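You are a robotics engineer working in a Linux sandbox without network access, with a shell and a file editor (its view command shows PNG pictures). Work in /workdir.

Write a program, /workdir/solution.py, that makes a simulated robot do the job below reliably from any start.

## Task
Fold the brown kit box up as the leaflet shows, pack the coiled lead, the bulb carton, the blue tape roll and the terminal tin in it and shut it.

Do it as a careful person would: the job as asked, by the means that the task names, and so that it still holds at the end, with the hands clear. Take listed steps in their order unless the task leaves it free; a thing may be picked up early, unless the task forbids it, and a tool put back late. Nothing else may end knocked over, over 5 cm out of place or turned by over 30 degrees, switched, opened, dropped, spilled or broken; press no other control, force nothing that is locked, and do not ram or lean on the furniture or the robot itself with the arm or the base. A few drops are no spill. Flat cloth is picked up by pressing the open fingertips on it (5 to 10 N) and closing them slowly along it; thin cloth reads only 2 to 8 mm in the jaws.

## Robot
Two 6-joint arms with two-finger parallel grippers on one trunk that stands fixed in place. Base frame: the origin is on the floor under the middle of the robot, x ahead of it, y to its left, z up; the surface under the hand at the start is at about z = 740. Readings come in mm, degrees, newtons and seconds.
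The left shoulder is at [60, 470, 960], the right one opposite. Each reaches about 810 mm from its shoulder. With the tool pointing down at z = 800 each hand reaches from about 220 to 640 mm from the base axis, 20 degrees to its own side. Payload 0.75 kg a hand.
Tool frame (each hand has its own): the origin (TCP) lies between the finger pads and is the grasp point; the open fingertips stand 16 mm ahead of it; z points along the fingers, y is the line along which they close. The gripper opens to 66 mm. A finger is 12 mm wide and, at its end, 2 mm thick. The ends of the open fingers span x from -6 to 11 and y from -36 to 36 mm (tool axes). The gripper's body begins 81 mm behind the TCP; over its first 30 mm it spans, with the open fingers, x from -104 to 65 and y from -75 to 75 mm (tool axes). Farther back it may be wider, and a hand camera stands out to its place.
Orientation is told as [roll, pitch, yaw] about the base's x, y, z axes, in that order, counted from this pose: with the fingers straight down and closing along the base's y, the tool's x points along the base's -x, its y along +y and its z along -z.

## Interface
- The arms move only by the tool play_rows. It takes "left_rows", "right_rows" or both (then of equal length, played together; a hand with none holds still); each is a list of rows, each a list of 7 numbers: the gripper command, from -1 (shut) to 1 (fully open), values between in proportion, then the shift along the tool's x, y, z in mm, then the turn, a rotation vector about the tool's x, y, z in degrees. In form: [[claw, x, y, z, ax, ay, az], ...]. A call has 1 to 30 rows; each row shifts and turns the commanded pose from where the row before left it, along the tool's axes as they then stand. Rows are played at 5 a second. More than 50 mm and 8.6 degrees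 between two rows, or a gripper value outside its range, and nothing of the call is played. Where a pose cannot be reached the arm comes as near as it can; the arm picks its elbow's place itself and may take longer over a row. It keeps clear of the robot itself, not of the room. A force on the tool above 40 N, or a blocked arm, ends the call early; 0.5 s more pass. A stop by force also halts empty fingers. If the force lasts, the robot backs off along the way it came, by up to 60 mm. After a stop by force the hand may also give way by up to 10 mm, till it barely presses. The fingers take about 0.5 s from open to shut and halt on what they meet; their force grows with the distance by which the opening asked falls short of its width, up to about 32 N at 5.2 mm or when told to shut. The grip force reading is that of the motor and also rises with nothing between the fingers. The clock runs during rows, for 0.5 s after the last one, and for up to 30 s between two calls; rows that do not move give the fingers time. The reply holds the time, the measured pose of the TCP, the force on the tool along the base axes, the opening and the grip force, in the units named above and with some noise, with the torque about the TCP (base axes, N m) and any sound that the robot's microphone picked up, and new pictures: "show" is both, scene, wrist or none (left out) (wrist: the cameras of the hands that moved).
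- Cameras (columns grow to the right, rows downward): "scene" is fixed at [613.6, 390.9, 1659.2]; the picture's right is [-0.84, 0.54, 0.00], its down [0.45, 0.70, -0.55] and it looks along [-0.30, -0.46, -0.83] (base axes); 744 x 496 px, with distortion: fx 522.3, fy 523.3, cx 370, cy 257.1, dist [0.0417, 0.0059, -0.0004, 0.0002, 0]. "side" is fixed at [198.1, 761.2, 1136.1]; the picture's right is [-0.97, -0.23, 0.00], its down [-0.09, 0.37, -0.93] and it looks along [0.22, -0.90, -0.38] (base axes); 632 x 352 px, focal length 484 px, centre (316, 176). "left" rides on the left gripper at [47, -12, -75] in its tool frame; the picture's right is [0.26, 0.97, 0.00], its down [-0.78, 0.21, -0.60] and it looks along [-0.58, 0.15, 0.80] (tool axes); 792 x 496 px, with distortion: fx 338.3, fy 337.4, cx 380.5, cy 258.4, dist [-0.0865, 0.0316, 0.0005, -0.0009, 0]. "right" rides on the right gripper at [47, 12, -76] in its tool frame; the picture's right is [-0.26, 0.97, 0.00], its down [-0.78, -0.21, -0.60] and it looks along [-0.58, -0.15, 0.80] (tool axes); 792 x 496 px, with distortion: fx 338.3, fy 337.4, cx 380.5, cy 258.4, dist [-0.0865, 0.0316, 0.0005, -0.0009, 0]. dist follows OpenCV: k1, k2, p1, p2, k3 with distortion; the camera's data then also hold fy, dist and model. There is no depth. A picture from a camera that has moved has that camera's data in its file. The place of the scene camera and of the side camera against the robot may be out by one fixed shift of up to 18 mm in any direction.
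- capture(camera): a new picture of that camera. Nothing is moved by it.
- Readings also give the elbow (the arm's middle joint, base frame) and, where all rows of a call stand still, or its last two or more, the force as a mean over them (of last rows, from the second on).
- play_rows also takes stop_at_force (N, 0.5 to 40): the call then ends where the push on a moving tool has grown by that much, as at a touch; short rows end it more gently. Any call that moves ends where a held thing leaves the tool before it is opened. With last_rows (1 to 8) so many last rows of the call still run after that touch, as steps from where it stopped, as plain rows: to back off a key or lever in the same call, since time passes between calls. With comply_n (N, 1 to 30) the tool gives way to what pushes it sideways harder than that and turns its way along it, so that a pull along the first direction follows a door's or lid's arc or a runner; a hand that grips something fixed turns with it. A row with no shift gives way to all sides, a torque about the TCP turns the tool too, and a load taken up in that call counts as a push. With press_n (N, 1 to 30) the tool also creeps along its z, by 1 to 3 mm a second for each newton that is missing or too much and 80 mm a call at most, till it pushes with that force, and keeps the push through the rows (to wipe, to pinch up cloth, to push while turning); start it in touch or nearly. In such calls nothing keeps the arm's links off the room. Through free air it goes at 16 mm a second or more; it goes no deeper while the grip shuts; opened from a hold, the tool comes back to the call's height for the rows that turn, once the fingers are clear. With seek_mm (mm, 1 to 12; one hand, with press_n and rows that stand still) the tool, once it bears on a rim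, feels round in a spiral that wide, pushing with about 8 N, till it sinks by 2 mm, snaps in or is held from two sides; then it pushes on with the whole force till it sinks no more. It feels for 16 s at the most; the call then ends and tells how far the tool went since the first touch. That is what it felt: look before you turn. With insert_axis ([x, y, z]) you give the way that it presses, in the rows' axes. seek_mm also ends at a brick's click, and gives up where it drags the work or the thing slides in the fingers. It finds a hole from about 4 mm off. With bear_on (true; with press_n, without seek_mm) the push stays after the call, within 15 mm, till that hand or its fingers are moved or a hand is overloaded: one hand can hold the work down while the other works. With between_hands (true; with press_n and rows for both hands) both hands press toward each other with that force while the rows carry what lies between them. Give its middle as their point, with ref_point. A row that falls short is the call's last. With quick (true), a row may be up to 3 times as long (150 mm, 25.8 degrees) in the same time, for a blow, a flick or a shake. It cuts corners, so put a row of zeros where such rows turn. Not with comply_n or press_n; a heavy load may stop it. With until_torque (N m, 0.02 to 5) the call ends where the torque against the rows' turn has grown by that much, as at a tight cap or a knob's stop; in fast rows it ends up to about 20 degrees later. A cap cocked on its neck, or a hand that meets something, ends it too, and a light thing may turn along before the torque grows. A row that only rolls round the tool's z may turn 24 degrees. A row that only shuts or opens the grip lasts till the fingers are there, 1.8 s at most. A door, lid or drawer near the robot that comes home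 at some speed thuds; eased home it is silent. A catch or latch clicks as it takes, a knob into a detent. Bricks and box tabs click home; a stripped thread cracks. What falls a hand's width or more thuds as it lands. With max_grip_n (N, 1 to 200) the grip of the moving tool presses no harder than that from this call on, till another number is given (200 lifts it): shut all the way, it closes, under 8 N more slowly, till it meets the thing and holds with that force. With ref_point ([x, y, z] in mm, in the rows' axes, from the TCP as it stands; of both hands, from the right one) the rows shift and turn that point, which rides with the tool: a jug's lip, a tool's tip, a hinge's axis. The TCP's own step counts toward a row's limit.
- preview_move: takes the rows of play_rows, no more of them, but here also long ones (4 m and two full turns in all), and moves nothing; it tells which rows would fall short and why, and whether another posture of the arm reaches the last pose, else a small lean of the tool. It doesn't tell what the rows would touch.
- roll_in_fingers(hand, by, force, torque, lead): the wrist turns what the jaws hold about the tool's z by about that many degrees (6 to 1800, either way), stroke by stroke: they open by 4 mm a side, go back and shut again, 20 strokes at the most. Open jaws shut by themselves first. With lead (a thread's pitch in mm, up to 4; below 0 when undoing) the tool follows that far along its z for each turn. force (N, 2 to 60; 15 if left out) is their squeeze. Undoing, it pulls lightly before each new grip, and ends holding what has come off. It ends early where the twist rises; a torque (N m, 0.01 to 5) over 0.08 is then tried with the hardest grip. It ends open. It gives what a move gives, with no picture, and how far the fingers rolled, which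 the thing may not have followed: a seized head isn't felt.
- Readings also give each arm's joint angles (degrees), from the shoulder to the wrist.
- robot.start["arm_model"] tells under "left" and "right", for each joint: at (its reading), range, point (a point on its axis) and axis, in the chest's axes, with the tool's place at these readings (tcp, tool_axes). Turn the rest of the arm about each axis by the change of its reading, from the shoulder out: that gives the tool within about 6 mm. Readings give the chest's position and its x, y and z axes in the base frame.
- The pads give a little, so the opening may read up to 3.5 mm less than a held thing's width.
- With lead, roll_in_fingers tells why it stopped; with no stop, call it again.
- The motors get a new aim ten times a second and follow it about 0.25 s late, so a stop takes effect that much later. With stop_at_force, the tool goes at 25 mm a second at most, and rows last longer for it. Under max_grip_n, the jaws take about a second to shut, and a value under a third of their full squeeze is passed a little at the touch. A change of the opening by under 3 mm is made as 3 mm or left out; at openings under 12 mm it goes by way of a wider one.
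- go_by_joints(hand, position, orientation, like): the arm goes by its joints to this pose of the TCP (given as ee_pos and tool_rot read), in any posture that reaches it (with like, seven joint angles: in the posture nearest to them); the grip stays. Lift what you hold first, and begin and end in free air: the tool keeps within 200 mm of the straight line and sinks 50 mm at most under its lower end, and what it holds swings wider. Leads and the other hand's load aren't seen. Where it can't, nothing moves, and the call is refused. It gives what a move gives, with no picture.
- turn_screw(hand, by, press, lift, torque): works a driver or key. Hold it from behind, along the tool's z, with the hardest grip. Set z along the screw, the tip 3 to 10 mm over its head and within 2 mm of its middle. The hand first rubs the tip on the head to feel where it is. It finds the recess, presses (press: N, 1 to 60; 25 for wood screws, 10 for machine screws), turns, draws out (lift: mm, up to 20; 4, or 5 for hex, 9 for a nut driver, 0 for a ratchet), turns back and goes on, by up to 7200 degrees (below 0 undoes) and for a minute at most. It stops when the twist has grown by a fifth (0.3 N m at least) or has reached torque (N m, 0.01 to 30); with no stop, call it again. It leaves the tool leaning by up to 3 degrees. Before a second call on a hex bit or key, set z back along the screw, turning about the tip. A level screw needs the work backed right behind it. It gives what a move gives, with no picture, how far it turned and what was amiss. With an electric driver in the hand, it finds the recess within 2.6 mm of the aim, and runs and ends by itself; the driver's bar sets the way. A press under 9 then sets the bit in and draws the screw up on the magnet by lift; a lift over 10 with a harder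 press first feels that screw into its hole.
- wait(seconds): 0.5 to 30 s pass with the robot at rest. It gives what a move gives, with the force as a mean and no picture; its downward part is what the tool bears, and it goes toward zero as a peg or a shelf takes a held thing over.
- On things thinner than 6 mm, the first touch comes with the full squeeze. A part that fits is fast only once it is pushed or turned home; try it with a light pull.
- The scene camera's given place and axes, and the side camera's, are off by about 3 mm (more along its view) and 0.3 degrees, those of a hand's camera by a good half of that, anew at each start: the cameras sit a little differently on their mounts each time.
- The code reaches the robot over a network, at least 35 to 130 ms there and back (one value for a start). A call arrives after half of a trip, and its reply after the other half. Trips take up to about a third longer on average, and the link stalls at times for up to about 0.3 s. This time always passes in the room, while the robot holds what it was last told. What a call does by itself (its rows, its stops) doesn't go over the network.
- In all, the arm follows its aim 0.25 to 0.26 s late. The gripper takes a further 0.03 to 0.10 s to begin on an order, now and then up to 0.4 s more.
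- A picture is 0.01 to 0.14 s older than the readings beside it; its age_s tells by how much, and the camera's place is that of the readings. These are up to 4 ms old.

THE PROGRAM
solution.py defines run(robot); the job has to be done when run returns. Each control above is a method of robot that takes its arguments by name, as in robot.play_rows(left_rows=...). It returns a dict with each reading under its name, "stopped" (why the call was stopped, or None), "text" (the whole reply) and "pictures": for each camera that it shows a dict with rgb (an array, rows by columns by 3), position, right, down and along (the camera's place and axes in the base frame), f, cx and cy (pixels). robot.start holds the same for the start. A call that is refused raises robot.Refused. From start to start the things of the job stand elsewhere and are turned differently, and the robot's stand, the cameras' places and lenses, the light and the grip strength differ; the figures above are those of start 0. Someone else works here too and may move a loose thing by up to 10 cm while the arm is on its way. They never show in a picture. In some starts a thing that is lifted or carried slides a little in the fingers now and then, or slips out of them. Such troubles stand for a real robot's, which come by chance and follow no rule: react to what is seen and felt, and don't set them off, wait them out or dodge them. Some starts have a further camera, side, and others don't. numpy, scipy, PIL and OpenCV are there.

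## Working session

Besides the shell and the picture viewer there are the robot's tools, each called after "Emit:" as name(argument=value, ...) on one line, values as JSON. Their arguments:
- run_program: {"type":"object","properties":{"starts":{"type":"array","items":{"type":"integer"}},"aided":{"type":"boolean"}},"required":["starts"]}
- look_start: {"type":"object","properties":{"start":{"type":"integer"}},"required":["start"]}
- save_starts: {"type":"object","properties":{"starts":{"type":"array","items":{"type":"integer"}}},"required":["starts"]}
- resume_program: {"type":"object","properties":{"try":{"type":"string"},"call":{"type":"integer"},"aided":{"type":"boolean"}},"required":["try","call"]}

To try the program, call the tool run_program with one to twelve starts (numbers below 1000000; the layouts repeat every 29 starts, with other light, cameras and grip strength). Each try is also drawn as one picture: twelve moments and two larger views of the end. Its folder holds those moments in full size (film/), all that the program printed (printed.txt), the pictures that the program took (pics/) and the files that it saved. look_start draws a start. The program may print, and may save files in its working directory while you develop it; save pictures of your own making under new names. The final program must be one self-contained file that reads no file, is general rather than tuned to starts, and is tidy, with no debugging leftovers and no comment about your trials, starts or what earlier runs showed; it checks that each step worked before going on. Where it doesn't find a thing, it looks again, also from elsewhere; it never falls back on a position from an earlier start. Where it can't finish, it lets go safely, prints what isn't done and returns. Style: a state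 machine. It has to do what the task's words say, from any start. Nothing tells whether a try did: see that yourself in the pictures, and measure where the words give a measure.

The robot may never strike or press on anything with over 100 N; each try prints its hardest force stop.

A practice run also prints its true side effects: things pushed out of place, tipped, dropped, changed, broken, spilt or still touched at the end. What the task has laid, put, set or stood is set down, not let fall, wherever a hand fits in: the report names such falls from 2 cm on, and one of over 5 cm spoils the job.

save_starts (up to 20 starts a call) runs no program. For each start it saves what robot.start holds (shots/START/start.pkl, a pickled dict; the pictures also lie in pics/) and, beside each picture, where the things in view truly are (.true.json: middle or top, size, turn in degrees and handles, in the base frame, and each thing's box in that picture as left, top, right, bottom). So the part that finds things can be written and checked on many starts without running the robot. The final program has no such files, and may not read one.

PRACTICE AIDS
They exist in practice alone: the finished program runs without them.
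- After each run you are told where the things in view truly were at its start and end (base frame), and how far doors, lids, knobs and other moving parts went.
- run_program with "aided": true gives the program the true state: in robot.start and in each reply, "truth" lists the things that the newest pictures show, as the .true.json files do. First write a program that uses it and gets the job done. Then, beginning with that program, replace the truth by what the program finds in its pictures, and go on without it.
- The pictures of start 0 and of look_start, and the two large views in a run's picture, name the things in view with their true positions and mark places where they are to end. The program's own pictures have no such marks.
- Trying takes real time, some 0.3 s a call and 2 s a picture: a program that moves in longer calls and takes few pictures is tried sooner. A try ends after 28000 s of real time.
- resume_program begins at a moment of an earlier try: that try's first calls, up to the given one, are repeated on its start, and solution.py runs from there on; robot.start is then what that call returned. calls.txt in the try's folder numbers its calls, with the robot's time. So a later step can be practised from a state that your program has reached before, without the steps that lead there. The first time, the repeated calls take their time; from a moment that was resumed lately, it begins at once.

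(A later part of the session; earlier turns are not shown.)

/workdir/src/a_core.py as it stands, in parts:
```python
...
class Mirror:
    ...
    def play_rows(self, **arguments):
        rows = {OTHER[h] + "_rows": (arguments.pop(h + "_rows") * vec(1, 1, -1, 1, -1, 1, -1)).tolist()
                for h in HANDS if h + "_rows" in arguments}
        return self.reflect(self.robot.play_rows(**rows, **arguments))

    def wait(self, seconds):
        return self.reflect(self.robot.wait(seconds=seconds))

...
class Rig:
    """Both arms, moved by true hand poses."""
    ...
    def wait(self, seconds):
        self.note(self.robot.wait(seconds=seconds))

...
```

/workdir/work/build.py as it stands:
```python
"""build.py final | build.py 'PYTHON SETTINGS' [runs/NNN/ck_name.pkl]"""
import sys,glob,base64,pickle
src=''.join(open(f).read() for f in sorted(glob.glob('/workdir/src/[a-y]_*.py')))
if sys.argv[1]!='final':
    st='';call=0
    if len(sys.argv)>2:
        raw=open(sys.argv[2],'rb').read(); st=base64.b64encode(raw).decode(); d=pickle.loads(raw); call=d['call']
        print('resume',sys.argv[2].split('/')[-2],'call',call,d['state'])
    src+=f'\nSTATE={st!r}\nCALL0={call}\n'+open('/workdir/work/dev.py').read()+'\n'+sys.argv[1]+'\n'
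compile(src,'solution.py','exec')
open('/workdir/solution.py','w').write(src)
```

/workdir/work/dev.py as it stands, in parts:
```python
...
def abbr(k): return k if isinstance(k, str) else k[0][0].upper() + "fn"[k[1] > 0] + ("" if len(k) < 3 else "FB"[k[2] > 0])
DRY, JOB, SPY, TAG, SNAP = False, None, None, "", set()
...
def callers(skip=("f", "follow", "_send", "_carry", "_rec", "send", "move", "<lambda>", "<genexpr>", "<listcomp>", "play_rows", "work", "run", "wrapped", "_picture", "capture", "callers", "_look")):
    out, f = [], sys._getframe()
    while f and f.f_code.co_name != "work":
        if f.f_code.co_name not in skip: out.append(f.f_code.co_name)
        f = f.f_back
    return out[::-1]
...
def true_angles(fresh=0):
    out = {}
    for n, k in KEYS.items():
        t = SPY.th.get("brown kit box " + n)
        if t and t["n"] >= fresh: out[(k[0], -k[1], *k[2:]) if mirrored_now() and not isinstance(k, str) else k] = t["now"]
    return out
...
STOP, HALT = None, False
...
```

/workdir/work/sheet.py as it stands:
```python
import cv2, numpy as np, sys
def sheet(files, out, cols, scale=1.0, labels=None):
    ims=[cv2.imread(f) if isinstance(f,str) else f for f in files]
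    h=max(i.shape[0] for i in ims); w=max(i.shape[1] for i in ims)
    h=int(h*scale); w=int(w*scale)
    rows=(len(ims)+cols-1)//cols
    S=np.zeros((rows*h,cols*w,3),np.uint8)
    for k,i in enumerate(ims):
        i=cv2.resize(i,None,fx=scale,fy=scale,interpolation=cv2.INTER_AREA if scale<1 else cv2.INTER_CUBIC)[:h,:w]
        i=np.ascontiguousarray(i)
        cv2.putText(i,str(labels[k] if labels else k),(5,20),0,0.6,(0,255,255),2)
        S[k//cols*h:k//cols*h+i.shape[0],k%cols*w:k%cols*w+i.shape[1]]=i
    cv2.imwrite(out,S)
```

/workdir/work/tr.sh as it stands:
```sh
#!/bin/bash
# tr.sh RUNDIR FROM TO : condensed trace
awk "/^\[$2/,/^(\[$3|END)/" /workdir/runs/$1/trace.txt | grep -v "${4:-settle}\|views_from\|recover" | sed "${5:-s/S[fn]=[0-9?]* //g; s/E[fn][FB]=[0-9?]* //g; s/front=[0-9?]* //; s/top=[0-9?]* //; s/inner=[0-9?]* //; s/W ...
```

```bash
cd /workdir; cat src/b_box.py; cat src/c_vision.py | sed -n 1,260p
```

```text
# ---------------------------------------------------------------- the box
# Its frame lies under the middle of the base, y toward the lid. Every panel is described as it lies in the flat blank.

TABLE_Z, CARD = 740.0, 1.5


def mirrored(half):
    return half + [(-x, y) for x, y in half[::-1]]


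def box_panels():
    """For each panel its parent, a point on its crease, its outward direction and its outline."""
    panels = {
        "base": (None, None, None, mirrored([(86.25, -85.7), (86.25, 85.5)])),
        "front": ("base", (0, -85.7), (0, -1), mirrored([(87, -85.7), (87, -138.3)])),
        "top": ("front", (0, -138.3), (0, -1), mirrored([(84, -138.3), (83.3, -144)])),
        "inner": ("top", (0, -144), (0, -1), mirrored([(83.3, -144), (80.5, -193.3), (64, -193.3), (62, -195.8),
                                                      (32, -195.8), (30, -193.3)])),
        "back": ("base", (0, 85.5), (0, 1), mirrored([(86, 85.5), (86, 138.1)])),
        "lid": ("back", (0, 138.1), (0, 1), mirrored([(82.3, 138.1), (82.3, 300.8)])),
        "flap": ("lid", (0, 300.8), (0, 1), mirrored([(77.2, 300.8), (65.5, 344.5)]))}
    wing = [(82.3, 144), (92, 146.5), (101, 153), (114.9, 171), (126.4, 193.3), (126.4, 277.3), (82.3, 294.6)]
    ear = [(88.5, 82.6), (136.3, 82.6), (136.3, 122), (126.5, 141.6), (88.5, 141.6)]
    for s in (1, -1):
        panels["side", s] = ("base", (s * 86.25, 0), (s, 0),
                             [(s * 86.25, -82.6), (s * 137.8, -82.6), (s * 137.8, 82.6), (s * 86.25, 82.6)])
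        panels["wing", s] = ("lid", (s * 82.3, 0), (s, 0), [(s * x, y) for x, y in wing])
        for t in (1, -1):
            panels["ear", s, t] = (("side", s), (0, t * 82.6), (0, t), [(s * x, t * y) for x, y in ear])
    return panels


PANELS = box_panels()


def folded(name, angles):
    """The motion that takes a panel from the flat blank to its place at these crease angles."""
    parent, point, outward, _ = PANELS[name]
    if parent is None:
        return np.eye(4)
    point = vec(*point, CARD / 2)
    return folded(parent, angles) @ pose(point, turn(np.cross([*outward, 0], UP) * angles.get(name, 0))) @ pose(-point)


# ---------------------------------------------------------------- pictures

CAMERA_PLACE = {"left": vec(43.2, -12.3, -90.8), "right": vec(43.2, 12.3, -90.8)}


def grid(xs, ys, z):
    x, y = np.meshgrid(xs, ys, indexing="ij")
    return np.stack([x, y, np.full(x.shape, float(z))], -1)


def contrast(colour, a, b):
    return (colour[..., a] - colour[..., b]) / (colour[..., a] + colour[..., b] + 0.02)


def hue(c):
    """0 for yellow, 1 for red; highlights and shadows leave it as it is."""
    return (c[..., 0] - c[..., 1]) / np.maximum(c[..., 0] - c[..., 2], 0.01)


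def is_card(c):
    return (contrast(c, 0, 2) > 0.17) & (abs(hue(c) - 0.5) < 0.15) & (c[..., 0] > 0.15)


def is_table(c):
    return (c.min(-1) > 0.55) & (np.ptp(c, axis=-1) < 0.13 * c.max(-1))


class View:
    """One picture of a hand's camera. Its colours are scaled so that the table top is (1, 1, 1)."""

    def __init__(self, shot, arm):
        self.hand = arm.hand
        self.focal, self.centre = vec(shot["f"], shot.get("fy", shot["f"])), vec(shot["cx"], shot["cy"])
        self.dist = np.array(shot.get("dist", [0.0] * 5), float)
        u, _, v = np.linalg.svd(np.column_stack([shot["right"], shot["down"], shot["along"]]))
        self.on_hand = pose(CAMERA_PLACE[arm.hand], arm.reading[:3, :3].T @ u @ v)
        self.q = inverse(arm.hand, pose(shot["position"], u @ v) @ inv(self.on_hand))[0]
        self.pose = self.camera(arm.base, arm.offset, arm.mount)
        self.image = cv2.GaussianBlur(np.asarray(shot["rgb"], np.float32), (0, 0), 0.8)
        seen = self.colours(self.project(grid(range(260, 640, 10), range(-600, 600, 10), TABLE_Z))).reshape(-1, 3)
        grey = seen[(np.ptp(seen, axis=1) < 0.2 * seen.max(1)) & (seen[:, 1] > 0.6 * arm.white[1])]
        white = np.median(grey[grey[:, 1] >= 0.65 * np.percentile(grey[:, 1], 95)], 0) if len(grey) > 100 else arm.white
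        arm.white = arm.white if arm.white.any() else white
        self.image /= np.maximum(white, 1)

    def camera(self, base, offset, mount):
        return base @ forward(self.hand, self.q + offset) @ self.on_hand @ mount

    def project(self, points, camera=None):
        camera = self.pose if camera is None else camera
        X = (np.asarray(points, float) - camera[:3, 3]) @ camera[:3, :3]
        depth = np.maximum(X[..., 2], 1e-3)
        x, y = np.clip(X[..., 0] / depth, -3, 3), np.clip(X[..., 1] / depth, -3, 3)
        k1, k2, p1, p2 = self.dist[:4]
        r = np.minimum(x * x + y * y, 2.5)
        k = 1 + k1 * r + k2 * r * r
        return np.stack([x * k + 2 * p1 * x * y + p2 * (r + 2 * x * x),
                         y * k + p1 * (r + 2 * y * y) + 2 * p2 * x * y], -1) * self.focal + self.centre

    def on_plane(self, uv, z):
        K = np.array([[self.focal[0], 0, self.centre[0]], [0, self.focal[1], self.centre[1]], [0, 0, 1]])
        ray = self.pose[:3, :3] @ [*cv2.undistortPoints(np.array([[uv]], float), K, self.dist)[0, 0], 1]
        return self.pose[:3, 3] + ray * (z - self.pose[2, 3]) / min(ray[2], -1e-3)

    def colours(self, uv):
        return np.stack([sample(self.image[..., k], uv) for k in range(3)], -1)

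    def card_map(self):
        """1 on card, -1 beside it, 0 where a hand or a thing may hide it."""
        bare = (self.image.min(-1) > 0.5) & (abs(contrast(self.image, 0, 2) - 0.03) < 0.11)
        return is_card(self.image) - cv2.morphologyEx(bare.astype(np.float32), cv2.MORPH_OPEN, np.ones((13, 13)))


def sample(image, uv):
    return map_coordinates(image, [uv[..., 1], uv[..., 0]], order=1)


def normals(along):
    return along[:, ::-1] * [1, -1] / (norm(along, axis=1)[:, None] + 1e-9)


def nudge(x):
    return pose(x[:3], turn(x[3:6]))


# ---------------------------------------------------------------- seeing the box

def panel_samples():
    """Points round and on the panels, as (panel's number, x, y, z); those round them also with their direction."""
    rim, along, faces = [], [], []
    for k, (_, _, _, outline) in enumerate(PANELS.values()):
        corners = np.array(outline, float)
        for a, b in zip(corners, np.roll(corners, -1, 0)):
            for p in np.linspace(a, b, 2 + int(norm(b - a) / 6))[:-1]:
                rim.append([k, *p, 0])
                along.append([0, *unit(b - a), 0] if min(norm(p - a), norm(p - b)) > 2 else [0] * 4)
        faces += [[k, *p] for p in grid(np.arange(-133, 140, 19), np.arange(-188, 345, 19), 0).reshape(-1, 3)
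                  if cv2.pointPolygonTest(corners.astype(np.float32), tuple(p[:2]), False) > 0]
    return np.array(rim), np.array(along), np.array(faces)


RIM, RIM_ALONG, FACES = panel_samples()


def placed(samples, angles):
    """Where such points are in the box's frame at these crease angles."""
    T = np.array([folded(name, angles) for name in PANELS])[samples[:, 0].astype(int)]
    return np.einsum("nij,nj->ni", T[:, :3, :3], samples[:, 1:]) + T[:, :3, 3]


def silhouette(view, camera, angles):
    """The picture that the box covers, for a camera pose in the box's frame."""
    mask = np.zeros(view.image.shape[:2], np.uint8)
    for z in (0, CARD):
        uv = np.round(view.project(placed(RIM + [0, 0, 0, z], angles), camera) * 8).astype(np.int32)
        for k in range(len(PANELS)):
            cv2.fillPoly(mask, [uv[RIM[:, 0] == k]], 1, shift=3)
    return mask.astype(np.float32)


def find_rim(view, camera, angles, reach):
    """Points of the box's expected outline, where each is really seen, and the outward direction there."""
    mask, rim, along = silhouette(view, camera, angles), RIM[RIM_ALONG.any(1)], RIM_ALONG[RIM_ALONG.any(1)]
    uv, top, ahead = (view.project(placed(rim + d, angles), camera) for d in (0, [0, 0, 0, CARD], along))
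    across = normals(ahead - uv)
    across *= np.where(sample(mask, uv + 4 * across) > sample(mask, uv - 4 * across), -1, 1)[:, None]
    outer = ((top - uv) * across).sum(1) > 0
    rim[outer, 3], uv[outer] = CARD, top[outer]
    keep = (sample(mask, uv + 2 * across) + sample(mask, uv + 6 * across) < 0.3) & (sample(mask, uv - 4 * across) > 0.9)
    rim, uv, across = rim[keep], uv[keep], across[keep]
    steps = np.arange(-reach - 3, reach + 3.01, 0.5)
    colour = view.colours(uv[:, None] + across[:, None] * steps[:, None])
    brown, tint = colour[..., 0] - colour[..., 2], contrast(colour, 0, 2)
    fall = (brown[:, :-4] - brown[:, 4:])[:, 4:-4]
    fall[~is_card(colour[:, :-12]) | (colour[:, 12:].max(-1) < 0.4) | (tint[:, :-12] - tint[:, 12:] < 0.1)] = 0
    k, i = np.clip(fall.argmax(1), 1, fall.shape[1] - 2), np.arange(len(uv))
    a, b, c = fall[i, k - 1], fall[i, k], fall[i, k + 1]
    found = (b > 0.04) & (b >= a) & (b >= c) & (a > 0) & (c > 0)
    offset = steps[k + 6] + 0.25 * (a - c) / (a - 2 * b + c - 1e-9)
    return rim[found], (uv + across * offset[:, None])[found], across[found]


def rim_misses(view, camera, angles, rim, uv, across):
    return ((view.project(placed(rim, angles), camera) - uv) * across).sum(1)


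def search_box(views, box, angles, shift, twist):
    """The pose within this shift and twist at which the most of the box falls on card."""
    points, best = placed(FACES, angles), (-np.inf, box)
    shifts = grid(*[np.arange(-shift, shift + 1, 13)] * 2, 0).reshape(-1, 1, 3)
    maps = [cv2.blur(v.card_map(), (9, 9)) for v in views]
    for yaw in np.arange(-twist, twist + 1, 6):
        turned = box @ pose([0, 0, 0], rz(yaw))
        score = sum(sample(m, v.project(apply(turned, points) + shifts)).sum(1) for v, m in zip(views, maps))
        if score.max() > best[0]:
            best = score.max(), shifted(turned, *shifts[score.argmax(), 0])
    return best[1]


# How the back wall, the lid and its flap may stand on the way from open to shut.
LID_STATES = ([{"back": back, "lid": lid, "flap": flap} for back in range(0, 89, 8) for lid in range(0, back + 1, 8)
               for flap in (45, 90) if 2 * lid >= back - 16]
              + [{"back": 88, "lid": lid, "flap": 90} for lid in (72, 80, 86, 92)])


def search_angles(views, box, angles, name):
    """The crease angles at which the box's silhouette covers the card best, trying all that this panel may have."""
    maps = [v.card_map() for v in views]

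    def score(option):
        covered = sum((silhouette(v, inv(box) @ v.pose, {**angles, **option}) * m).sum() for v, m in zip(views, maps))
        return covered - abs(option[name] - angles.get(name, 0))
    return {**angles, **max(LID_STATES if name == "lid" else [{name: a} for a in range(0, 116, 5)], key=score)}


def track_box(views, box, angles, reaches=(24, 12, 6, 4)):
    """Fits the box's pose and its bent creases to its outline; also tells how many points of that agree."""
    bent = [name for name in angles if angles[name]]

    def unpack(x):
        return box @ pose([x[0], x[1], 0], rz(x[2])), {**angles, **{name: angles[name] + d for name, d in zip(bent, x[3:])}}

    def misses(x):
        T, A = unpack(x)
        return np.concatenate([rim_misses(v, inv(T) @ v.pose, A, *rim) for v, rim in zip(views, rims)]) / 3

    x = np.zeros(3 + len(bent))
    for reach in reaches:
        T, A = unpack(x)
        rims = [find_rim(v, inv(T) @ v.pose, A, reach) for v in views]
        x, r = robust_fit(misses, x, [20, 20, 5] + [4] * len(bent), max(0.4, reach / 15), 4)
    return *unpack(x), int((abs(r) < 0.7).sum())


def disagreement(views, box, angles):
    """The share of the box's silhouette on which the pictures show no card, plus the share of its card that lies outside it."""
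    bare, stray, area = 1, 0, 1
    for view in views:
        seen, mask = view.card_map(), silhouette(view, inv(box) @ view.pose, angles)
        patches = cv2.connectedComponents(cv2.morphologyEx((seen > 0).astype(np.uint8), cv2.MORPH_OPEN, np.ones((9, 9))))[1]
        own = np.isin(patches, patches[(mask > 0) & (patches > 0)])
        bare += (mask * (seen < 0)).sum()
        stray += (own & (cv2.dilate(mask, np.ones((17, 17))) == 0)).sum()
        area += (mask * (seen != 0)).sum()
    return (bare + stray) / area


# ---------------------------------------------------------------- calibrating the arms on the flat blank

# The silhouette of an open finger: for each edge its ends and its outward direction.
FINGER_EDGES = np.array([((-4.6, 32.5, -2), (-18.3, 36.2, -40), (-1, 0, 0)),
                         ((-3.7, 32.5, -0.8), (3.7, 32.5, -0.8), (0, -1, 1)),
                         ((5.7, 35.4, -3), (12.6, 47.7, -35), (1, 0, 0))])


def mount_from_fingers(view):
    """The shift of a hand's camera on its mount, from where it sees its open fingers."""
    edges = np.concatenate([FINGER_EDGES, FINGER_EDGES * [1, -1, 1]])
    points, along, outward = np.array([(a + s * (b - a), unit(b - a), out)
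                                       for a, b, out in edges for s in np.linspace(0, 1, 8)]).transpose(1, 0, 2)
    x = np.zeros(3)
    for reach in (25, 12, 5):
        uv, ahead, beside = (view.project(points + d, view.on_hand @ pose(x)) for d in (0, along, outward))
        across = normals(ahead - uv)
        across *= np.sign((across * (beside - uv)).sum(1))[:, None]
        steps = np.arange(-reach, reach + 0.01, 0.5)
        light = view.colours(uv[:, None] + across[:, None] * steps[:, None]).max(-1)
        rise = (light[:, 4:] - light[:, :-4]) * (light[:, :-4] < 0.45)
        seen, found = uv + across * steps[rise.argmax(1) + 2][:, None], rise.max(1) > 0.1
        x, _ = robust_fit(lambda x: ((view.project(points, view.on_hand @ pose(x)) - seen) * across).sum(1)[found],
                             x, [3] * 3, reach / 5)
    return x


def lock_on(view, box):
    """The points of the flat blank's outline that a picture shows, however its camera is tilted, and the blank's pose."""
    camera, x = inv(box) @ view.pose, np.zeros(6)
    for reach in (40, 24, 14, 8, 4):
        rim = find_rim(view, camera @ nudge(x), {}, reach)
        x, r = robust_fit(lambda x: rim_misses(view, camera @ nudge(x), {}, *rim), x, [20] * 3 + [4] * 3, max(0.6, reach / 6))
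    camera = camera @ nudge(x)
    R = rz(yaw_of(view.pose @ inv(camera)))
    return [part[abs(r) < 1.5] for part in rim], pose([*(view.pose[:3, 3] - R @ camera[:3, 3])[:2], TABLE_Z], R)


def calibrate(views, box):
    """Fits the errors of each arm's stand, joints and camera, and the blank's pose; also counts the pictures that agree."""
    rims = [lock_on(v, search_box([v], box, {}, 104, 6))[0] for v in views]
    shifts = {h: np.median([mount_from_fingers(v) for v in views if v.hand == h], 0) for h in HANDS}

    def unpack(x):
        errors = {h: (pose(shoulder(h)) @ nudge(part) @ pose(-shoulder(h)), part[6:12], pose(shifts[h]) @ nudge(part[12:]))
                  for h, part in zip(HANDS, x[3:].reshape(2, 18))}
        return errors, box @ pose([x[0], x[1], 0], rz(x[2]))

    def cameras(x):
        errors, blank = unpack(x)
        return [inv(blank) @ v.camera(*errors[v.hand]) for v in views]
```

```bash
cd /workdir; cat > work/fine.py <<'E'
HALT=True; STOP="fold the back ears in"; SNAP={"fold_ears"}
def say_angles(fresh):
    new = true_angles(fresh)
    return " ".join(f"{abbr(k)}={a:.1f}" + "?" * (k not in new) for k, a in true_angles().items() if k in ("front","top") or (not isinstance(k,str) and k[0]!="wing" and k[-1]!=1) or k==("side",1))
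def _follow(rig, plans, slips=3, _f=Rig.follow):
    c=callers()
    if "fold_ears" in c and "go" not in c and max(map(len,plans.values()))>30:
        n=max(map(len,plans.values()))
        for a,b in ((0,2),(2,4),(4,6),(6,8),(8,11),(11,15),(15,n)): _f(rig,{h:p[a:b] for h,p in plans.items()})
    else: _f(rig,plans,slips)
Rig.follow=_follow
E
python3 work/build.py "$(cat work/fine.py)" runs/055_start76/ck_09.pkl
```

```text
resume 055_start76 call 240 fold the front ears in
```

Emit:
resume_program(try="055_start76", call=240, aided=true)

```text
start 76: the program ran to its end; ended at 547 s after 81 calls; force stops 0; side effects: none; picture: runs/056_start76/film.png
truly, at the start (base frame, mm): brown kit box middle [446.0, -155.0, 741.0], turned 12.0 degrees; coiled lead middle [467.0, 327.0, 750.0], turned 56.0 degrees; brown kit box inside top [446.0, -154.0, 742.0], turned 12.0 degrees; bulb carton middle [351.0, 255.0, 754.0], turned -172.0 degrees; blue tape roll middle [604.0, 241.0, 749.0], turned 159.0 degrees; terminal tin middle [322.0, -500.0, 750.0], turned -69.0 degrees; brown kit box left side middle [336.0, -179.0, 741.0], turned to -0.0 degrees (shut 90.0, open 0.0); brown kit box left back ear middle [313.0, -70.0, 741.0], turned to 0.0 degrees (shut 90.0, open 0.0); brown kit box back wall middle [422.0, -46.0, 741.0], turned to -0.0 degrees (shut 90.0, open 0.0); brown kit box left front ear middle [361.0, -289.0, 741.0], turned to -0.0 degrees (shut 90.0, open 0.0); brown kit box lid flap middle [377.0, 160.0, 741.0], turned to 0.0 degrees (shut 90.0, open 0.0); brown kit box left lid wing middle [298.0, 41.0, 741.0], turned to 0.0 degrees (shut 90.0, open 0.0); brown kit box lid middle [399.0, 59.0, 741.0], turned to 0.0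 degrees (shut 90.0, open 0.0); brown kit box front wall middle [470.0, -265.0, 741.0], turned to -0.0 degrees (shut 90.0, open 0.0); brown kit box right lid wing middle [499.0, 85.0, 741.0], turned to 0.0 degrees (shut 90.0, open 0.0); brown kit box wall top middle [477.0, -293.0, 741.0], turned to -0.0 degrees (shut 90.0, open 0.0)
truly, at the end (base frame, mm): brown kit box middle [375.0, -3.0, 741.0], turned -2.0 degrees; coiled lead middle [522.0, 398.0, 750.0], turned 64.0 degrees; brown kit box inside top [375.0, -1.0, 742.0], turned -2.0 degrees; bulb carton middle [351.0, 458.0, 754.0], turned -138.0 degrees; blue tape roll middle [603.0, 437.0, 749.0], turned 178.0 degrees; terminal tin middle [322.0, -500.0, 750.0], turned -69.0 degrees; brown kit box left front ear middle [313.0, -87.0, 769.0], turned to 81.7 degrees (shut 90.0, open 0.0); brown kit box left back ear middle [281.0, 110.0, 767.0], turned to -22.7 degrees (shut 90.0, open 0.0); brown kit box inner wall middle [369.0, -171.0, 752.0], turned to -1.3 degrees (shut 90.0, open 0.0); brown kit box right front ear middle [431.0, -92.0, 769.0], turned to 81.2 degrees (shut 90.0, open 0.0); brown kit box wall top middle [370.0, -143.0, 743.0], turned to 18.2 degrees (shut 90.0, open 0.0); brown kit box back wall middle [380.0, 109.0, 741.0], turned to -0.0 degrees (shut 90.0, open 0.0); brown kit box front wall middle [371.0, -115.0, 742.0], turned to 0.7 degrees (shut 90.0, open 0.0); brown kit box lid middle [384.0, 217.0, 741.0], turned to -0.0 degrees (shut 90.0, open 0.0); brown kit box right back ear middle [474.0, 104.0, 767.0], turned to -13.5 degrees (shut 90.0, open 0.0); brown kit box left lid wing middle [281.0, 224.0, 741.0], turned to 0.1 degrees (shut 90.0, open 0.0)
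truly, parts that move: brown kit box left side turns from 90 (shut) to 0 (open) degrees: -0 at the start, -5.1 to 152.4 on the way, 86.8 at the end; brown kit box left back ear turns from 90 (shut) to 0 (open) degrees: 0 at the start, -46.1 to 0.4 on the way, -22.7 at the end; brown kit box back wall turns from 90 (shut) to 0 (open) degrees: -0 at the start, -0 to 4.7 on the way, -0 at the end; brown kit box left front ear turns from 90 (shut) to 0 (open) degrees: -0 at the start, -46.2 to 140.3 on the way, 81.7 at the end; brown kit box lid flap turns from 90 (shut) to 0 (open) degrees: 0 at the start, 0 to 0.1 on the way, 0.1 at the end; brown kit box left lid wing turns from 90 (shut) to 0 (open) degrees: 0 at the start, 0 to 0.2 on the way, 0.1 at the end; brown kit box lid turns from 90 (shut) to 0 (open) degrees: 0 at the start, -0.2 to 0.2 on the way, -0 at the end; brown kit box front wall turns from 90 (shut) to 0 (open) degrees: -0 at the start, -0.1 to 2.9 on the way, 0.7 at the end
```

```bash
cd /workdir; bash work/tr.sh 056_start76 "09 " "10" settle "s/zz//;" | cut -c1-200; ls runs/056_start76/v | tail -32
```

```text
[09 @240 446s] fold the front ears in
 241 fold_ears.hold.go._follow | B [-0.3 46.7 16.7] m[-0.3 -3.3 0.2] w0.0 true [ 1.5 0.2 -0. ] Sn=90.5 Sf=88.4 EnF=-22.8 EfF=-13.7 front=0.3 top=44.1
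 247 fold_ears.hold._follow | B [-1.6 47.1 4.2] m[-1.6 -2.9 2.7] w0.0 true [ 1.5 -1.8 -0. ] Sn=90.5 Sf=88.4 EnF=-22.8 EfF=-13.7 front=0.2 top=44.0
 249 fold_ears.hold.bear | B [-1.9 46.7 3.8] m[-1.9 -3.3 2.3] w0.0 true [ 0.5 -1.8 -0. ] Sn=90.4 Sf=88.4 EnF=-22.8 EfF=-13.7 front=0.2 top=44.0
 251 fold_ears.flatten_front.go._follow | F [ -1.7 -146.8 35.1] m[-1.7 -0. 1.6] w0.0 true [ 0.5 -1.8 -0. ] Sn=90.4 Sf=88.4 EnF=-22.8 EfF=-13.6 front=0.2 top=44.0
 253 fold_ears.flatten_front._follow | F [ -1.1 -171.1 3. ] m[-1.1 1.1 3.8] w0.0 true [ 0.5 -1.8 -0. ] Sn=90.4 Sf=88.4 EnF=-22.8 EfF=-13.6 front=-0.1 top=6.6
 255 fold_ears.flatten_front.bear | F [ -0.9 -171.4 1.4] m[-0.9 0.7 2.1] w0.0 true [ 0.5 -1.8 -0. ] Sn=90.4 Sf=88.4 EnF=-22.8 EfF=-13.6 front=-0.1 top=3.4
 258 fold_ears.flatten_front.let_up.bear | F [ -1. -171.4 1.3] m[-1. 0.8 2.1] w0.0 true [ 0.5 -1.8 -0. ] Sn=90.4 Sf=88.4 EnF=-22.8 EfF=-13.6 front=-0.1 top=3.3
 260 fold_ears.flatten_front.let_up.shift._follow | F [ -1.6 -171. 21.4] m[-1.6 1.1 2.1] w0.0 true [ 0.5 -1.8 -0. ] Sn=90.4 Sf=88.4 EnF=-22.8 EfF=-13.6 front=-0.0 top=17.6
 262 fold_ears.go._follow | F [-105.1 -118.4 30.3] m[-1.8 0.2 2.4] w66.0 true [ 0.5 -1.8 -0. ] Sn=90.4 Sf=88.3 EnF=-22.8? EfF=-13.6 front=-0.0 top=17.6
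 265 fold_ears.pinch.grip | F [-103.6 -120.1 24.1] m[-0.4 -1.5 -3.8] w1.4 true [ 1.5 -1.8 1. ] Sn=90.4 Sf=88.6 EnF=-22.8? EfF=-22.9 front=-0.0 top=17.6
 267 fold_ears._follow | F [ -99.8 -122.2 24.9] m[ 1. -2.6 -6.1] w1.4 true [ 2.4 -2.8 1. ] Sn=90.4 Sf=88.2 EnF=-22.8? EfF=-20.6 front=-0.0 top=17.6
 269 fold_ears._follow | F [ -95.1 -123.6 25.5] m[ 0.7 -2.6 -5.7] w1.4 true [ 2.4 -2.8 1. ] Sn=90.4 Sf=87.9 EnF=-22.8? EfF=-13.5 front=-0.0 top=17.6
 271 fold_ears._follow | F [ -90.4 -124.3 26.3] m[ 0.2 -2.4 -5.1] w1.4 true [ 2.4 -2.8 1. ] tilt 1 Sn=90.4 Sf=87.6 EnF=-22.8? EfF=-6.3 front=-0.0 top=17.6
 273 fold_ears._follow | F [ -84.9 -124.5 26.4] m[ 0.5 -2.5 -5.2] w1.4 true [ 2.4 -2.8 1. ] tilt 1 Sn=90.4 Sf=87.4 EnF=-22.8? EfF=1.8 front=-0.0 top=17.6
 275 fold_ears._follow | F [ -76.5 -124. 27.1] m[ 1.1 -3.2 -4.7] w1.4 true [ 3.4 -2.8 2. ] tilt 1 Sn=90.4 Sf=87.6 EnF=-22.8? EfF=13.5 front=-0.0 top=17.6
 277 fold_ears._follow | F [ -66.5 -120.6 28.1] m[ 1.4 -3.7 -4.1] w1.4 true [ 3.4 -2.8 2. ] tilt 1 Sn=90.4 Sf=87.6 EnF=-22.8? EfF=28.0 front=-0.0 top=17.6
 279 fold_ears._follow | F [-62.8 -55.3 28. ] m[-0.9 -2.8 -4.4] w1.4 true [ 2.4 -2.8 1. ] tilt 1 Sn=90.4 Sf=86.0 EnF=-22.8? EfF=138.8 front=-0.0 top=17.6
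 282 fold_ears._follow | F [-48.9 -77.5 28.9] m[-0.2 -3. -4. ] w1.4 true [ 2.4 -2.8 2. ] tilt 1 Sn=90.4 Sf=86.4 EnF=-22.8 EfF=101.6 front=-0.0 top=17.6
 284 fold_ears.grip | F [-50.2 -76. 35. ] m[-1.6 -1.5 2.2] w36.4 true [ 2.4 -2.8 2. ] Sn=90.4 Sf=86.2 EnF=-22.8 EfF=82.6 front=0.1 top=17.9
 286 fold_ears._follow | F [-50. -75.1 92. ] m[-1.3 -0.6 2. ] w36.4 true [ 2.4 -2.8 2. ] Sn=90.4 Sf=85.8 EnF=-22.8? EfF=81.3 front=0.1 top=17.9
 288 fold_ears.go._follow | F [ 101.3 -117.8 30.7] m[-1.9 0.8 2.8] w66.0 true [ 2.4 -2.8 2. ] Sn=90.4 Sf=85.8 EnF=-22.8 EfF=81.3 front=0.1 top=17.9
 291 fold_ears.pinch.grip | F [ 103. -118.9 26.3] m[-0.2 -0.3 -1.6] w1.4 true [ 2.4 -2.8 2. ] Sn=88.9 Sf=85.8 EnF=-22.7 EfF=81.3 front=0.1 top=17.9
 293 fold_ears._follow | F [ 101.5 -120.7 28.1] m[ 0.7 -1.1 -2.9] w1.4 true [ 3.4 -3.8 1. ] tilt 1 Sn=88.0 Sf=85.8 EnF=-19.7 EfF=81.3 front=0.1 top=17.9
 295 fold_ears._follow | F [ 96.4 -122.2 29.3] m[ 0.6 -1.1 -1.9] w1.4 true [ 2.4 -3.8 1. ] tilt 1 Sn=87.8 Sf=85.8 EnF=-11.9 EfF=81.3 front=0.1 top=17.9
 297 fold_ears._follow | F [ 90.9 -122.7 30.2] m[ 0.3 -0.9 -1.1] w1.4 true [ 2.4 -3.8 1. ] tilt 1 Sn=88.3 Sf=85.8 EnF=-4.1 EfF=81.3 front=0.1 top=17.9
 299 fold_ears._follow | F [ 85.4 -123.1 30.8] m[ 0. -1.1 -0.7] w1.4 true [ 2.4 -3.8 1. ] tilt 1 Sn=88.0 Sf=85.8 EnF=3.8 EfF=81.3 front=0.0 top=17.9
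 301 fold_ears._follow | F [ 77.3 -121.9 30.2] m[-0.3 -1.1 -1.6] w1.4 true [ 2.4 -3.8 1. ] tilt 1 Sn=87.9 Sf=85.8 EnF=15.4 EfF=81.3 front=0.0 top=17.9
 303 fold_ears._follow | F [ 68.3 -117.9 30.5] m[ 0.4 -1. -1.7] w1.4 true [ 2.4 -3.8 1. ] tilt 1 Sn=87.8 Sf=85.8 EnF=29.6 EfF=81.3 front=0.0 top=17.9
 305 fold_ears._follow | F [ 62.1 -53.7 29.7] m[ 0.2 -1.3 -2.7] w1.4 true [ 2.4 -3.8 1. ] tilt 1 Sn=86.3 Sf=85.8 EnF=140.1 EfF=81.3 front=0.0 top=17.9
 308 fold_ears._follow | F [ 48.6 -76. 30.3] m[-0.1 -1.5 -2.6] w1.4 true [ 2.4 -2.8 1. ] tilt 1 Sn=87.0 Sf=85.8 EnF=102.0 EfF=81.3 front=0.0 top=17.9
 310 fold_ears.grip | F [ 48.8 -75.9 30.4] m[ 0.1 -1.4 -2.5] w36.4 true [ 2.4 -2.8 1. ] Sn=87.0 Sf=85.8 EnF=81.8 EfF=81.2 front=0.9 top=18.2
 312 fold_ears._follow | F [ 46.9 -74.7 92.2] m[-1.8 -0.2 2.2] w36.4 true [ 2.4 -2.8 1. ] Sn=86.8 Sf=85.8 EnF=81.8 EfF=81.2 front=0.9 top=18.2
 314 fold_ears.let_up.bear | B [-0.8 45.1 4.1] m[-0.8 -4.9 2.6] w0.0 true [ 2.4 -2.8 1. ] Sn=86.8 Sf=85.8 EnF=81.8 EfF=81.2 front=0.9 top=18.2
 316 fold_ears.let_up.shift._follow | B [ 1.3 46.5 22.8] m[ 1.3 -3.5 1.3] w0.0 true [ 3.4 -2.8 1. ] Sn=86.8 Sf=85.8 EnF=81.7 EfF=81.2 front=0.7 top=18.2
 look 321: moved [ 1.3 -2.6 0.7] err [-2.1 0.3 -0.3] ['336/0.006'] | Sn=86.8 Sf=85.8 EnF=81.7 EfF=81.2 front=0.7 top=18.2
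0258_snap-bear_left.jpg
0260_snap-_follow_left.jpg
0262_snap-_follow_left.jpg
0265_snap-grip_left.jpg
0267_snap-_follow_left.jpg
0269_snap-_follow_left.jpg
0271_snap-_follow_left.jpg
0273_snap-_follow_left.jpg
0275_snap-_follow_left.jpg
0277_snap-_follow_left.jpg
0279_snap-_follow_left.jpg
0282_snap-_follow_left.jpg
0284_snap-grip_left.jpg
0286_snap-_follow_left.jpg
0288_snap-_follow_left.jpg
0291_snap-grip_left.jpg
0293_snap-_follow_left.jpg
0295_snap-_follow_left.jpg
0297_snap-_follow_left.jpg
0299_snap-_follow_left.jpg
0301_snap-_follow_left.jpg
0303_snap-_follow_left.jpg
0305_snap-_follow_left.jpg
0308_snap-_follow_left.jpg
0310_snap-grip_left.jpg
0312_snap-_follow_left.jpg
0314_snap-bear_right.jpg
0316_snap-_follow_right.jpg
0319_fold_ears-look_left.jpg
0319_fold_ears-look_left.pkl
0321_fold_ears-look_right.jpg
0321_fold_ears-look_right.pkl
```

```bash
cd /workdir; ls runs/055_start76 | head -50; sed -n 262,270p runs/055_start76/calls.txt | cut -c1-400; ls runs/055_start76/film; sed -n 238,246p runs/055_start87/calls.txt | cut -c1-300
```

```text
calls.txt
ck_00.pkl
ck_01.pkl
ck_02.pkl
ck_03.pkl
ck_04.pkl
ck_05.pkl
ck_06.pkl
ck_07.pkl
ck_08.pkl
ck_09.pkl
ck_09_1.pkl
ck_09_2.pkl
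ck_09_3.pkl
ck_09_4.pkl
dev.txt
film
film.png
pics
printed.txt
solution.py
trace.txt
v
262 496.3 s play_rows
263 497.5 s play_rows
264 502.0 s play_rows
265 502.8 s play_rows
266 503.6 s play_rows
267 505.4 s play_rows
268 511.6 s play_rows
269 513.0 s play_rows
270 514.4 s play_rows
00_0s.png
01_36s.png
02_66s.png
03_102s.png
04_129s.png
05_161s.png
06_199s.png
07_247s.png
08_306s.png
09_407s.png
10_512s.png
11_628s.png
238 442.9 s play_rows
239 449.6 s play_rows
240 453.0 s play_rows
241 458.5 s wait
242 461.0 s play_rows
243 461.8 s play_rows
244 463.1 s play_rows
245 464.5 s play_rows
246 466.4 s play_rows
```

View /workdir/runs/055_start76/film/10_512s.png

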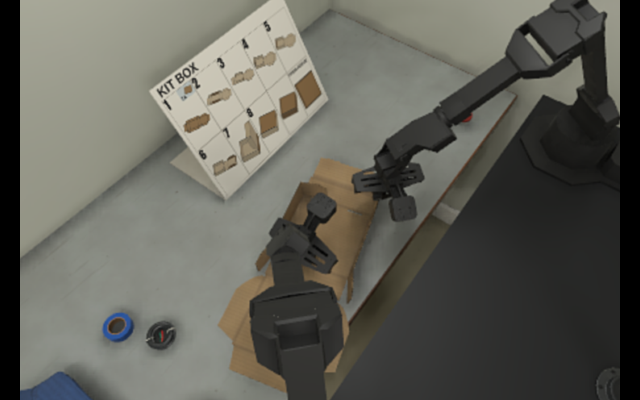

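```bash
cd /workdir; cat work/env.py; python3 - <<'E'
import cv2,numpy as np
d='/workdir/runs/056_start76/v/'
ims=[cv2.imread(d+f) for f in ('0291_snap-grip_left.jpg','0295_snap-_follow_left.jpg','0297_snap-_follow_left.jpg','0299_snap-_follow_left.jpg')]
cv2.imwrite('/workdir/work/a.png',np.vstack([np.hstack(ims[:2]),np.hstack(ims[2:])]))
E
```

```text
import sys,pickle,glob,json,os
exec(''.join(open(f).read() for f in sorted(glob.glob('/workdir/src/[a-y]_*.py'))))
from sheet import sheet
np.set_printoptions(precision=1,suppress=True,linewidth=200)
def start(i): return pickle.load(open(f'/workdir/shots/{i}/start.pkl','rb'))
def truth0(i):
    th={}
    for f in glob.glob(f'/workdir/shots/{i}/pics/000_*.true.json'):
        for t in json.load(open(f))['things']: th[t['name']]=t
    return th
exec(open('/workdir/work/geom.py').read())

def load(f):
    v=View.__new__(View); v.__dict__.update(pickle.load(open(f[:-4]+'.pkl','rb'))); v.file=f
    v.image=cv2.imread(f[:-4]+'.jpg')[:,:,::-1].astype(np.float32)/160
    return v
def rundir(run): return sorted(glob.glob(f'/workdir/runs/{run}*'))[-1]
def views(run,pat='',lo=0,hi=9999):
    return [load(f) for f in sorted(glob.glob(f'{rundir(run)}/v/*{pat}*.pkl')) if lo<=int(os.path.basename(f)[:4])<=hi]
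def bgr(v): return np.clip(v.image*170,0,255).astype(np.uint8)[:,:,::-1].copy()
def overlay(v,box,angles,im=None,c=(0,255,0)):
    im=bgr(v) if im is None else im
    uv=v.project(apply(box,placed(RIM,angles)))
    for k in range(len(PANELS)): cv2.polylines(im,[np.round(uv[RIM[:,0]==k]).astype(np.int32)],True,c,1)
    return im
def tile(ims,cols=3,w=528,out='/workdir/work/a.png',labels=None):
    ims=[cv2.resize(i,(w,w*496//792),interpolation=cv2.INTER_AREA) for i in ims]
    for i,l in zip(ims,labels or []): cv2.putText(i,str(l),(4,14),0,0.45,(0,0,0),3); cv2.putText(i,str(l),(4,14),0,0.45,(255,255,255),1)
    ims+=[np.zeros_like(ims[0])]*(-len(ims)%cols)
    cv2.imwrite(out,np.vstack([np.hstack(ims[i:i+cols]) for i in range(0,len(ims),cols)]))
def label(v): return os.path.basename(v.file)[:-4]
def xyy(T): return vec(T[0,3],T[1,3],atand(T[1,0],T[0,0]))
def classes(v):
    im=(np.clip(v.image*110,0,255)).astype(np.uint8)[:,:,::-1].copy()
    for f,c in [(is_table,(200,200,200)),(is_card,(60,120,180))]+list(zip([k.shows for k in ITEMS.values()],[(90,0,90),(0,255,255),(255,0,0),(0,0,255)])): im[f(v.image)]=c
    return im
```

View /workdir/work/a.png

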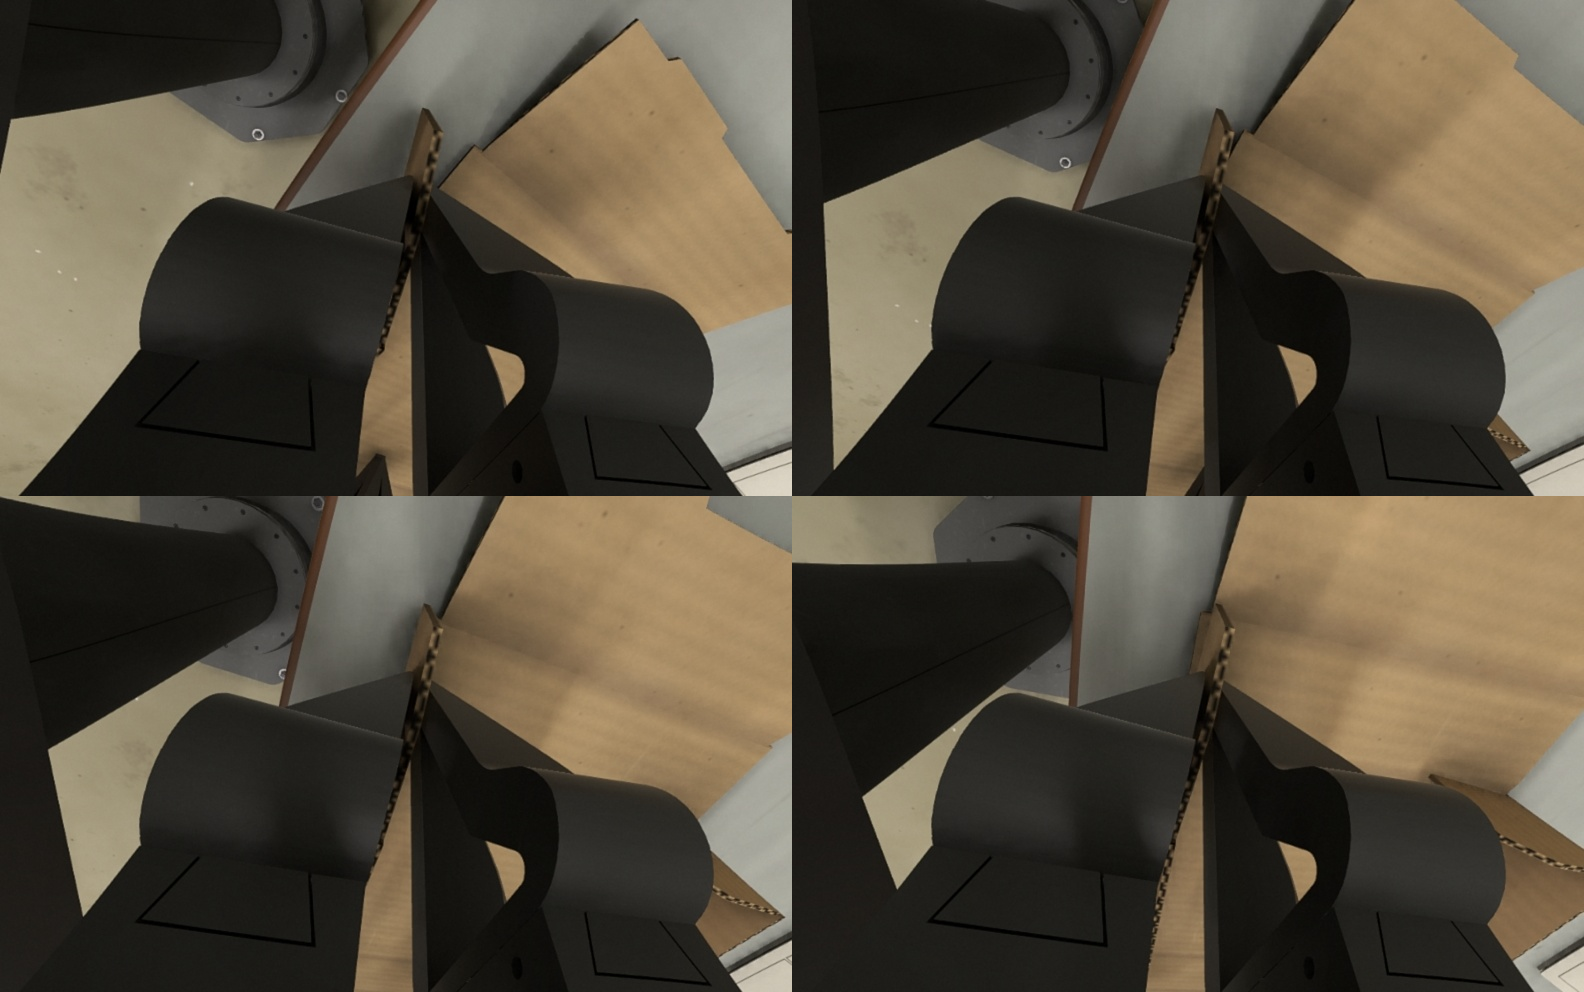

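```bash
cd /workdir; cat > solution.py <<'E'
def run(robot):
    r=robot.start
    for k in ("left_contact_force","right_contact_force","right_ee_pos","left_ee_pos","right_moment"): print(k,r[k])
    r=robot.play_rows(left_rows=[[0.09,0,0,0,0,0,0]]*3, show="both")
    print(r["stopped"])
    for k in ("left_contact_force","right_contact_force","right_ee_pos","left_ee_pos","right_moment"): print(k,r[k])
    r=robot.wait(seconds=1)
    for k in ("left_contact_force","right_contact_force","right_ee_pos","left_ee_pos","right_moment"): print(k,r[k])
E
```

```text
(no output)
```

Emit:
resume_program(try="055_start87", call=242)

```text
start 87: the program ran to its end; ended at 463 s after 2 calls; force stops 1, the hardest at 40 N; side effects: kit box left front ear is still touched; picture: runs/057_start87/film.png
truly, at the start (base frame, mm): brown kit box middle [415.0, -107.0, 741.0], turned 154.0 degrees; coiled lead middle [426.0, 163.0, 750.0], turned -48.0 degrees; brown kit box inside top [415.0, -108.0, 742.0], turned 154.0 degrees; bulb carton middle [394.0, 294.0, 754.0], turned -151.0 degrees; blue tape roll middle [532.0, 172.0, 749.0], turned 97.0 degrees; terminal tin middle [427.0, -490.0, 750.0], turned -125.0 degrees; brown kit box right back ear middle [266.0, -159.0, 741.0], turned to 0.0 degrees (shut 90.0, open 0.0); brown kit box right side middle [314.0, -58.0, 741.0], turned to 0.0 degrees (shut 90.0, open 0.0); brown kit box back wall middle [367.0, -208.0, 741.0], turned to -0.0 degrees (shut 90.0, open 0.0); brown kit box right front ear middle [363.0, 43.0, 741.0], turned to -0.0 degrees (shut 90.0, open 0.0); brown kit box right lid wing middle [226.0, -264.0, 741.0], turned to 0.0 degrees (shut 90.0, open 0.0); brown kit box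 lid middle [320.0, -305.0, 741.0], turned to -0.0 degrees (shut 90.0, open 0.0); brown kit box left back ear middle [468.0, -256.0, 741.0], turned to 0.0 degrees (shut 90.0, open 0.0); brown kit box front wall middle [464.0, -6.0, 741.0], turned to -0.0 degrees (shut 90.0, open 0.0); brown kit box left side middle [517.0, -156.0, 741.0], turned to -0.0 degrees (shut 90.0, open 0.0); brown kit box inner wall middle [489.0, 46.0, 741.0], turned to -0.0 degrees (shut 90.0, open 0.0)
truly, at the end (base frame, mm): brown kit box middle [383.0, 5.0, 741.0], turned -177.0 degrees; coiled lead middle [345.0, 410.0, 750.0], turned -19.0 degrees; brown kit box inside top [383.0, 3.0, 742.0], turned -177.0 degrees; bulb carton middle [435.0, 381.0, 754.0], turned -136.0 degrees; blue tape roll middle [572.0, 323.0, 749.0], turned 113.0 degrees; terminal tin middle [427.0, -490.0, 750.0], turned -125.0 degrees; brown kit box left front ear middle [436.0, 95.0, 769.0], turned to 82.3 degrees (shut 90.0, open 0.0); brown kit box back wall middle [389.0, -107.0, 741.0], turned to 0.0 degrees (shut 90.0, open 0.0); brown kit box front wall middle [376.0, 117.0, 741.0], turned to 0.1 degrees (shut 90.0, open 0.0); brown kit box left side middle [470.0, 10.0, 768.0], turned to 86.7 degrees (shut 90.0, open 0.0); brown kit box wall top middle [375.0, 146.0, 742.0], turned to 17.6 degrees (shut 90.0, open 0.0); brown kit box right side middle [295.0, 0.0, 768.0], turned to 86.9 degrees (shut 90.0, open 0.0); brown kit box right back ear middle [295.0, -111.0, 767.0], turned to -12.2 degrees (shut 90.0, open 0.0); brown kit box inner wall middle [373.0, 173.0, 750.0], turned to -1.3 degrees (shut 90.0, open 0.0); brown kit box left back ear middle [493.0, -95.0, 766.0], turned to -36.9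 degrees (shut 90.0, open 0.0); brown kit box right front ear middle [283.0, 111.0, 767.0], turned to -12.3 degrees (shut 90.0, open 0.0)
truly, parts that move: brown kit box right back ear turns from 90 (shut) to 0 (open) degrees: 0 at the start, -26.5 to 0.1 on the way, -12.2 at the end; brown kit box right side turns from 90 (shut) to 0 (open) degrees: 0 at the start, -10.1 to 146.9 on the way, 86.9 at the end; brown kit box back wall turns from 90 (shut) to 0 (open) degrees: -0 at the start, -0.9 to 4.9 on the way, 0 at the end; brown kit box right front ear turns from 90 (shut) to 0 (open) degrees: -0 at the start, -26.6 to 0.6 on the way, -12.3 at the end; brown kit box right lid wing turns from 90 (shut) to 0 (open) degrees: 0 at the start, 0 to 0.2 on the way, 0.2 at the end; brown kit box lid turns from 90 (shut) to 0 (open) degrees: -0 at the start, -0.2 to 0.1 on the way, -0.1 at the end; brown kit box left back ear turns from 90 (shut) to 0 (open) degrees: 0 at the start, -70.1 to 0.1 on the way, -36.9 at the end; brown kit box front wall turns from 90 (shut) to 0 (open) degrees: -0 at the start, -0.1 to 5.3 on the way, 0.1 at the end
left_contact_force [12.6, -9.9, -7.7]
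right_contact_force [-0.5, -0.8, 14.2]
right_ee_pos [387.6, -48.5, 760.3]
left_ee_pos [436.5, 86.6, 789.4]
right_moment [-0.01, -0.03, 0.02]
stopped in row 1 (right hand): the force on the tool passed its limit at 40 N (the readings are from after the stop); the commanded pose is now the measured one
left_contact_force [-3.2, 1.8, 1.8]
right_contact_force [-3.0, -2.8, 0.2]
right_ee_pos [387.5, -48.4, 760.6]
left_ee_pos [435.6, 85.1, 793.6]
right_moment [0.05, -0.13, -0.17]
left_contact_force [-1.4, 1.7, 1.7]
right_contact_force [-1.9, -2.0, -0.4]
right_ee_pos [387.6, -48.4, 760.6]
left_ee_pos [435.7, 85.1, 793.5]
right_moment [0.09, -0.12, -0.14]
```

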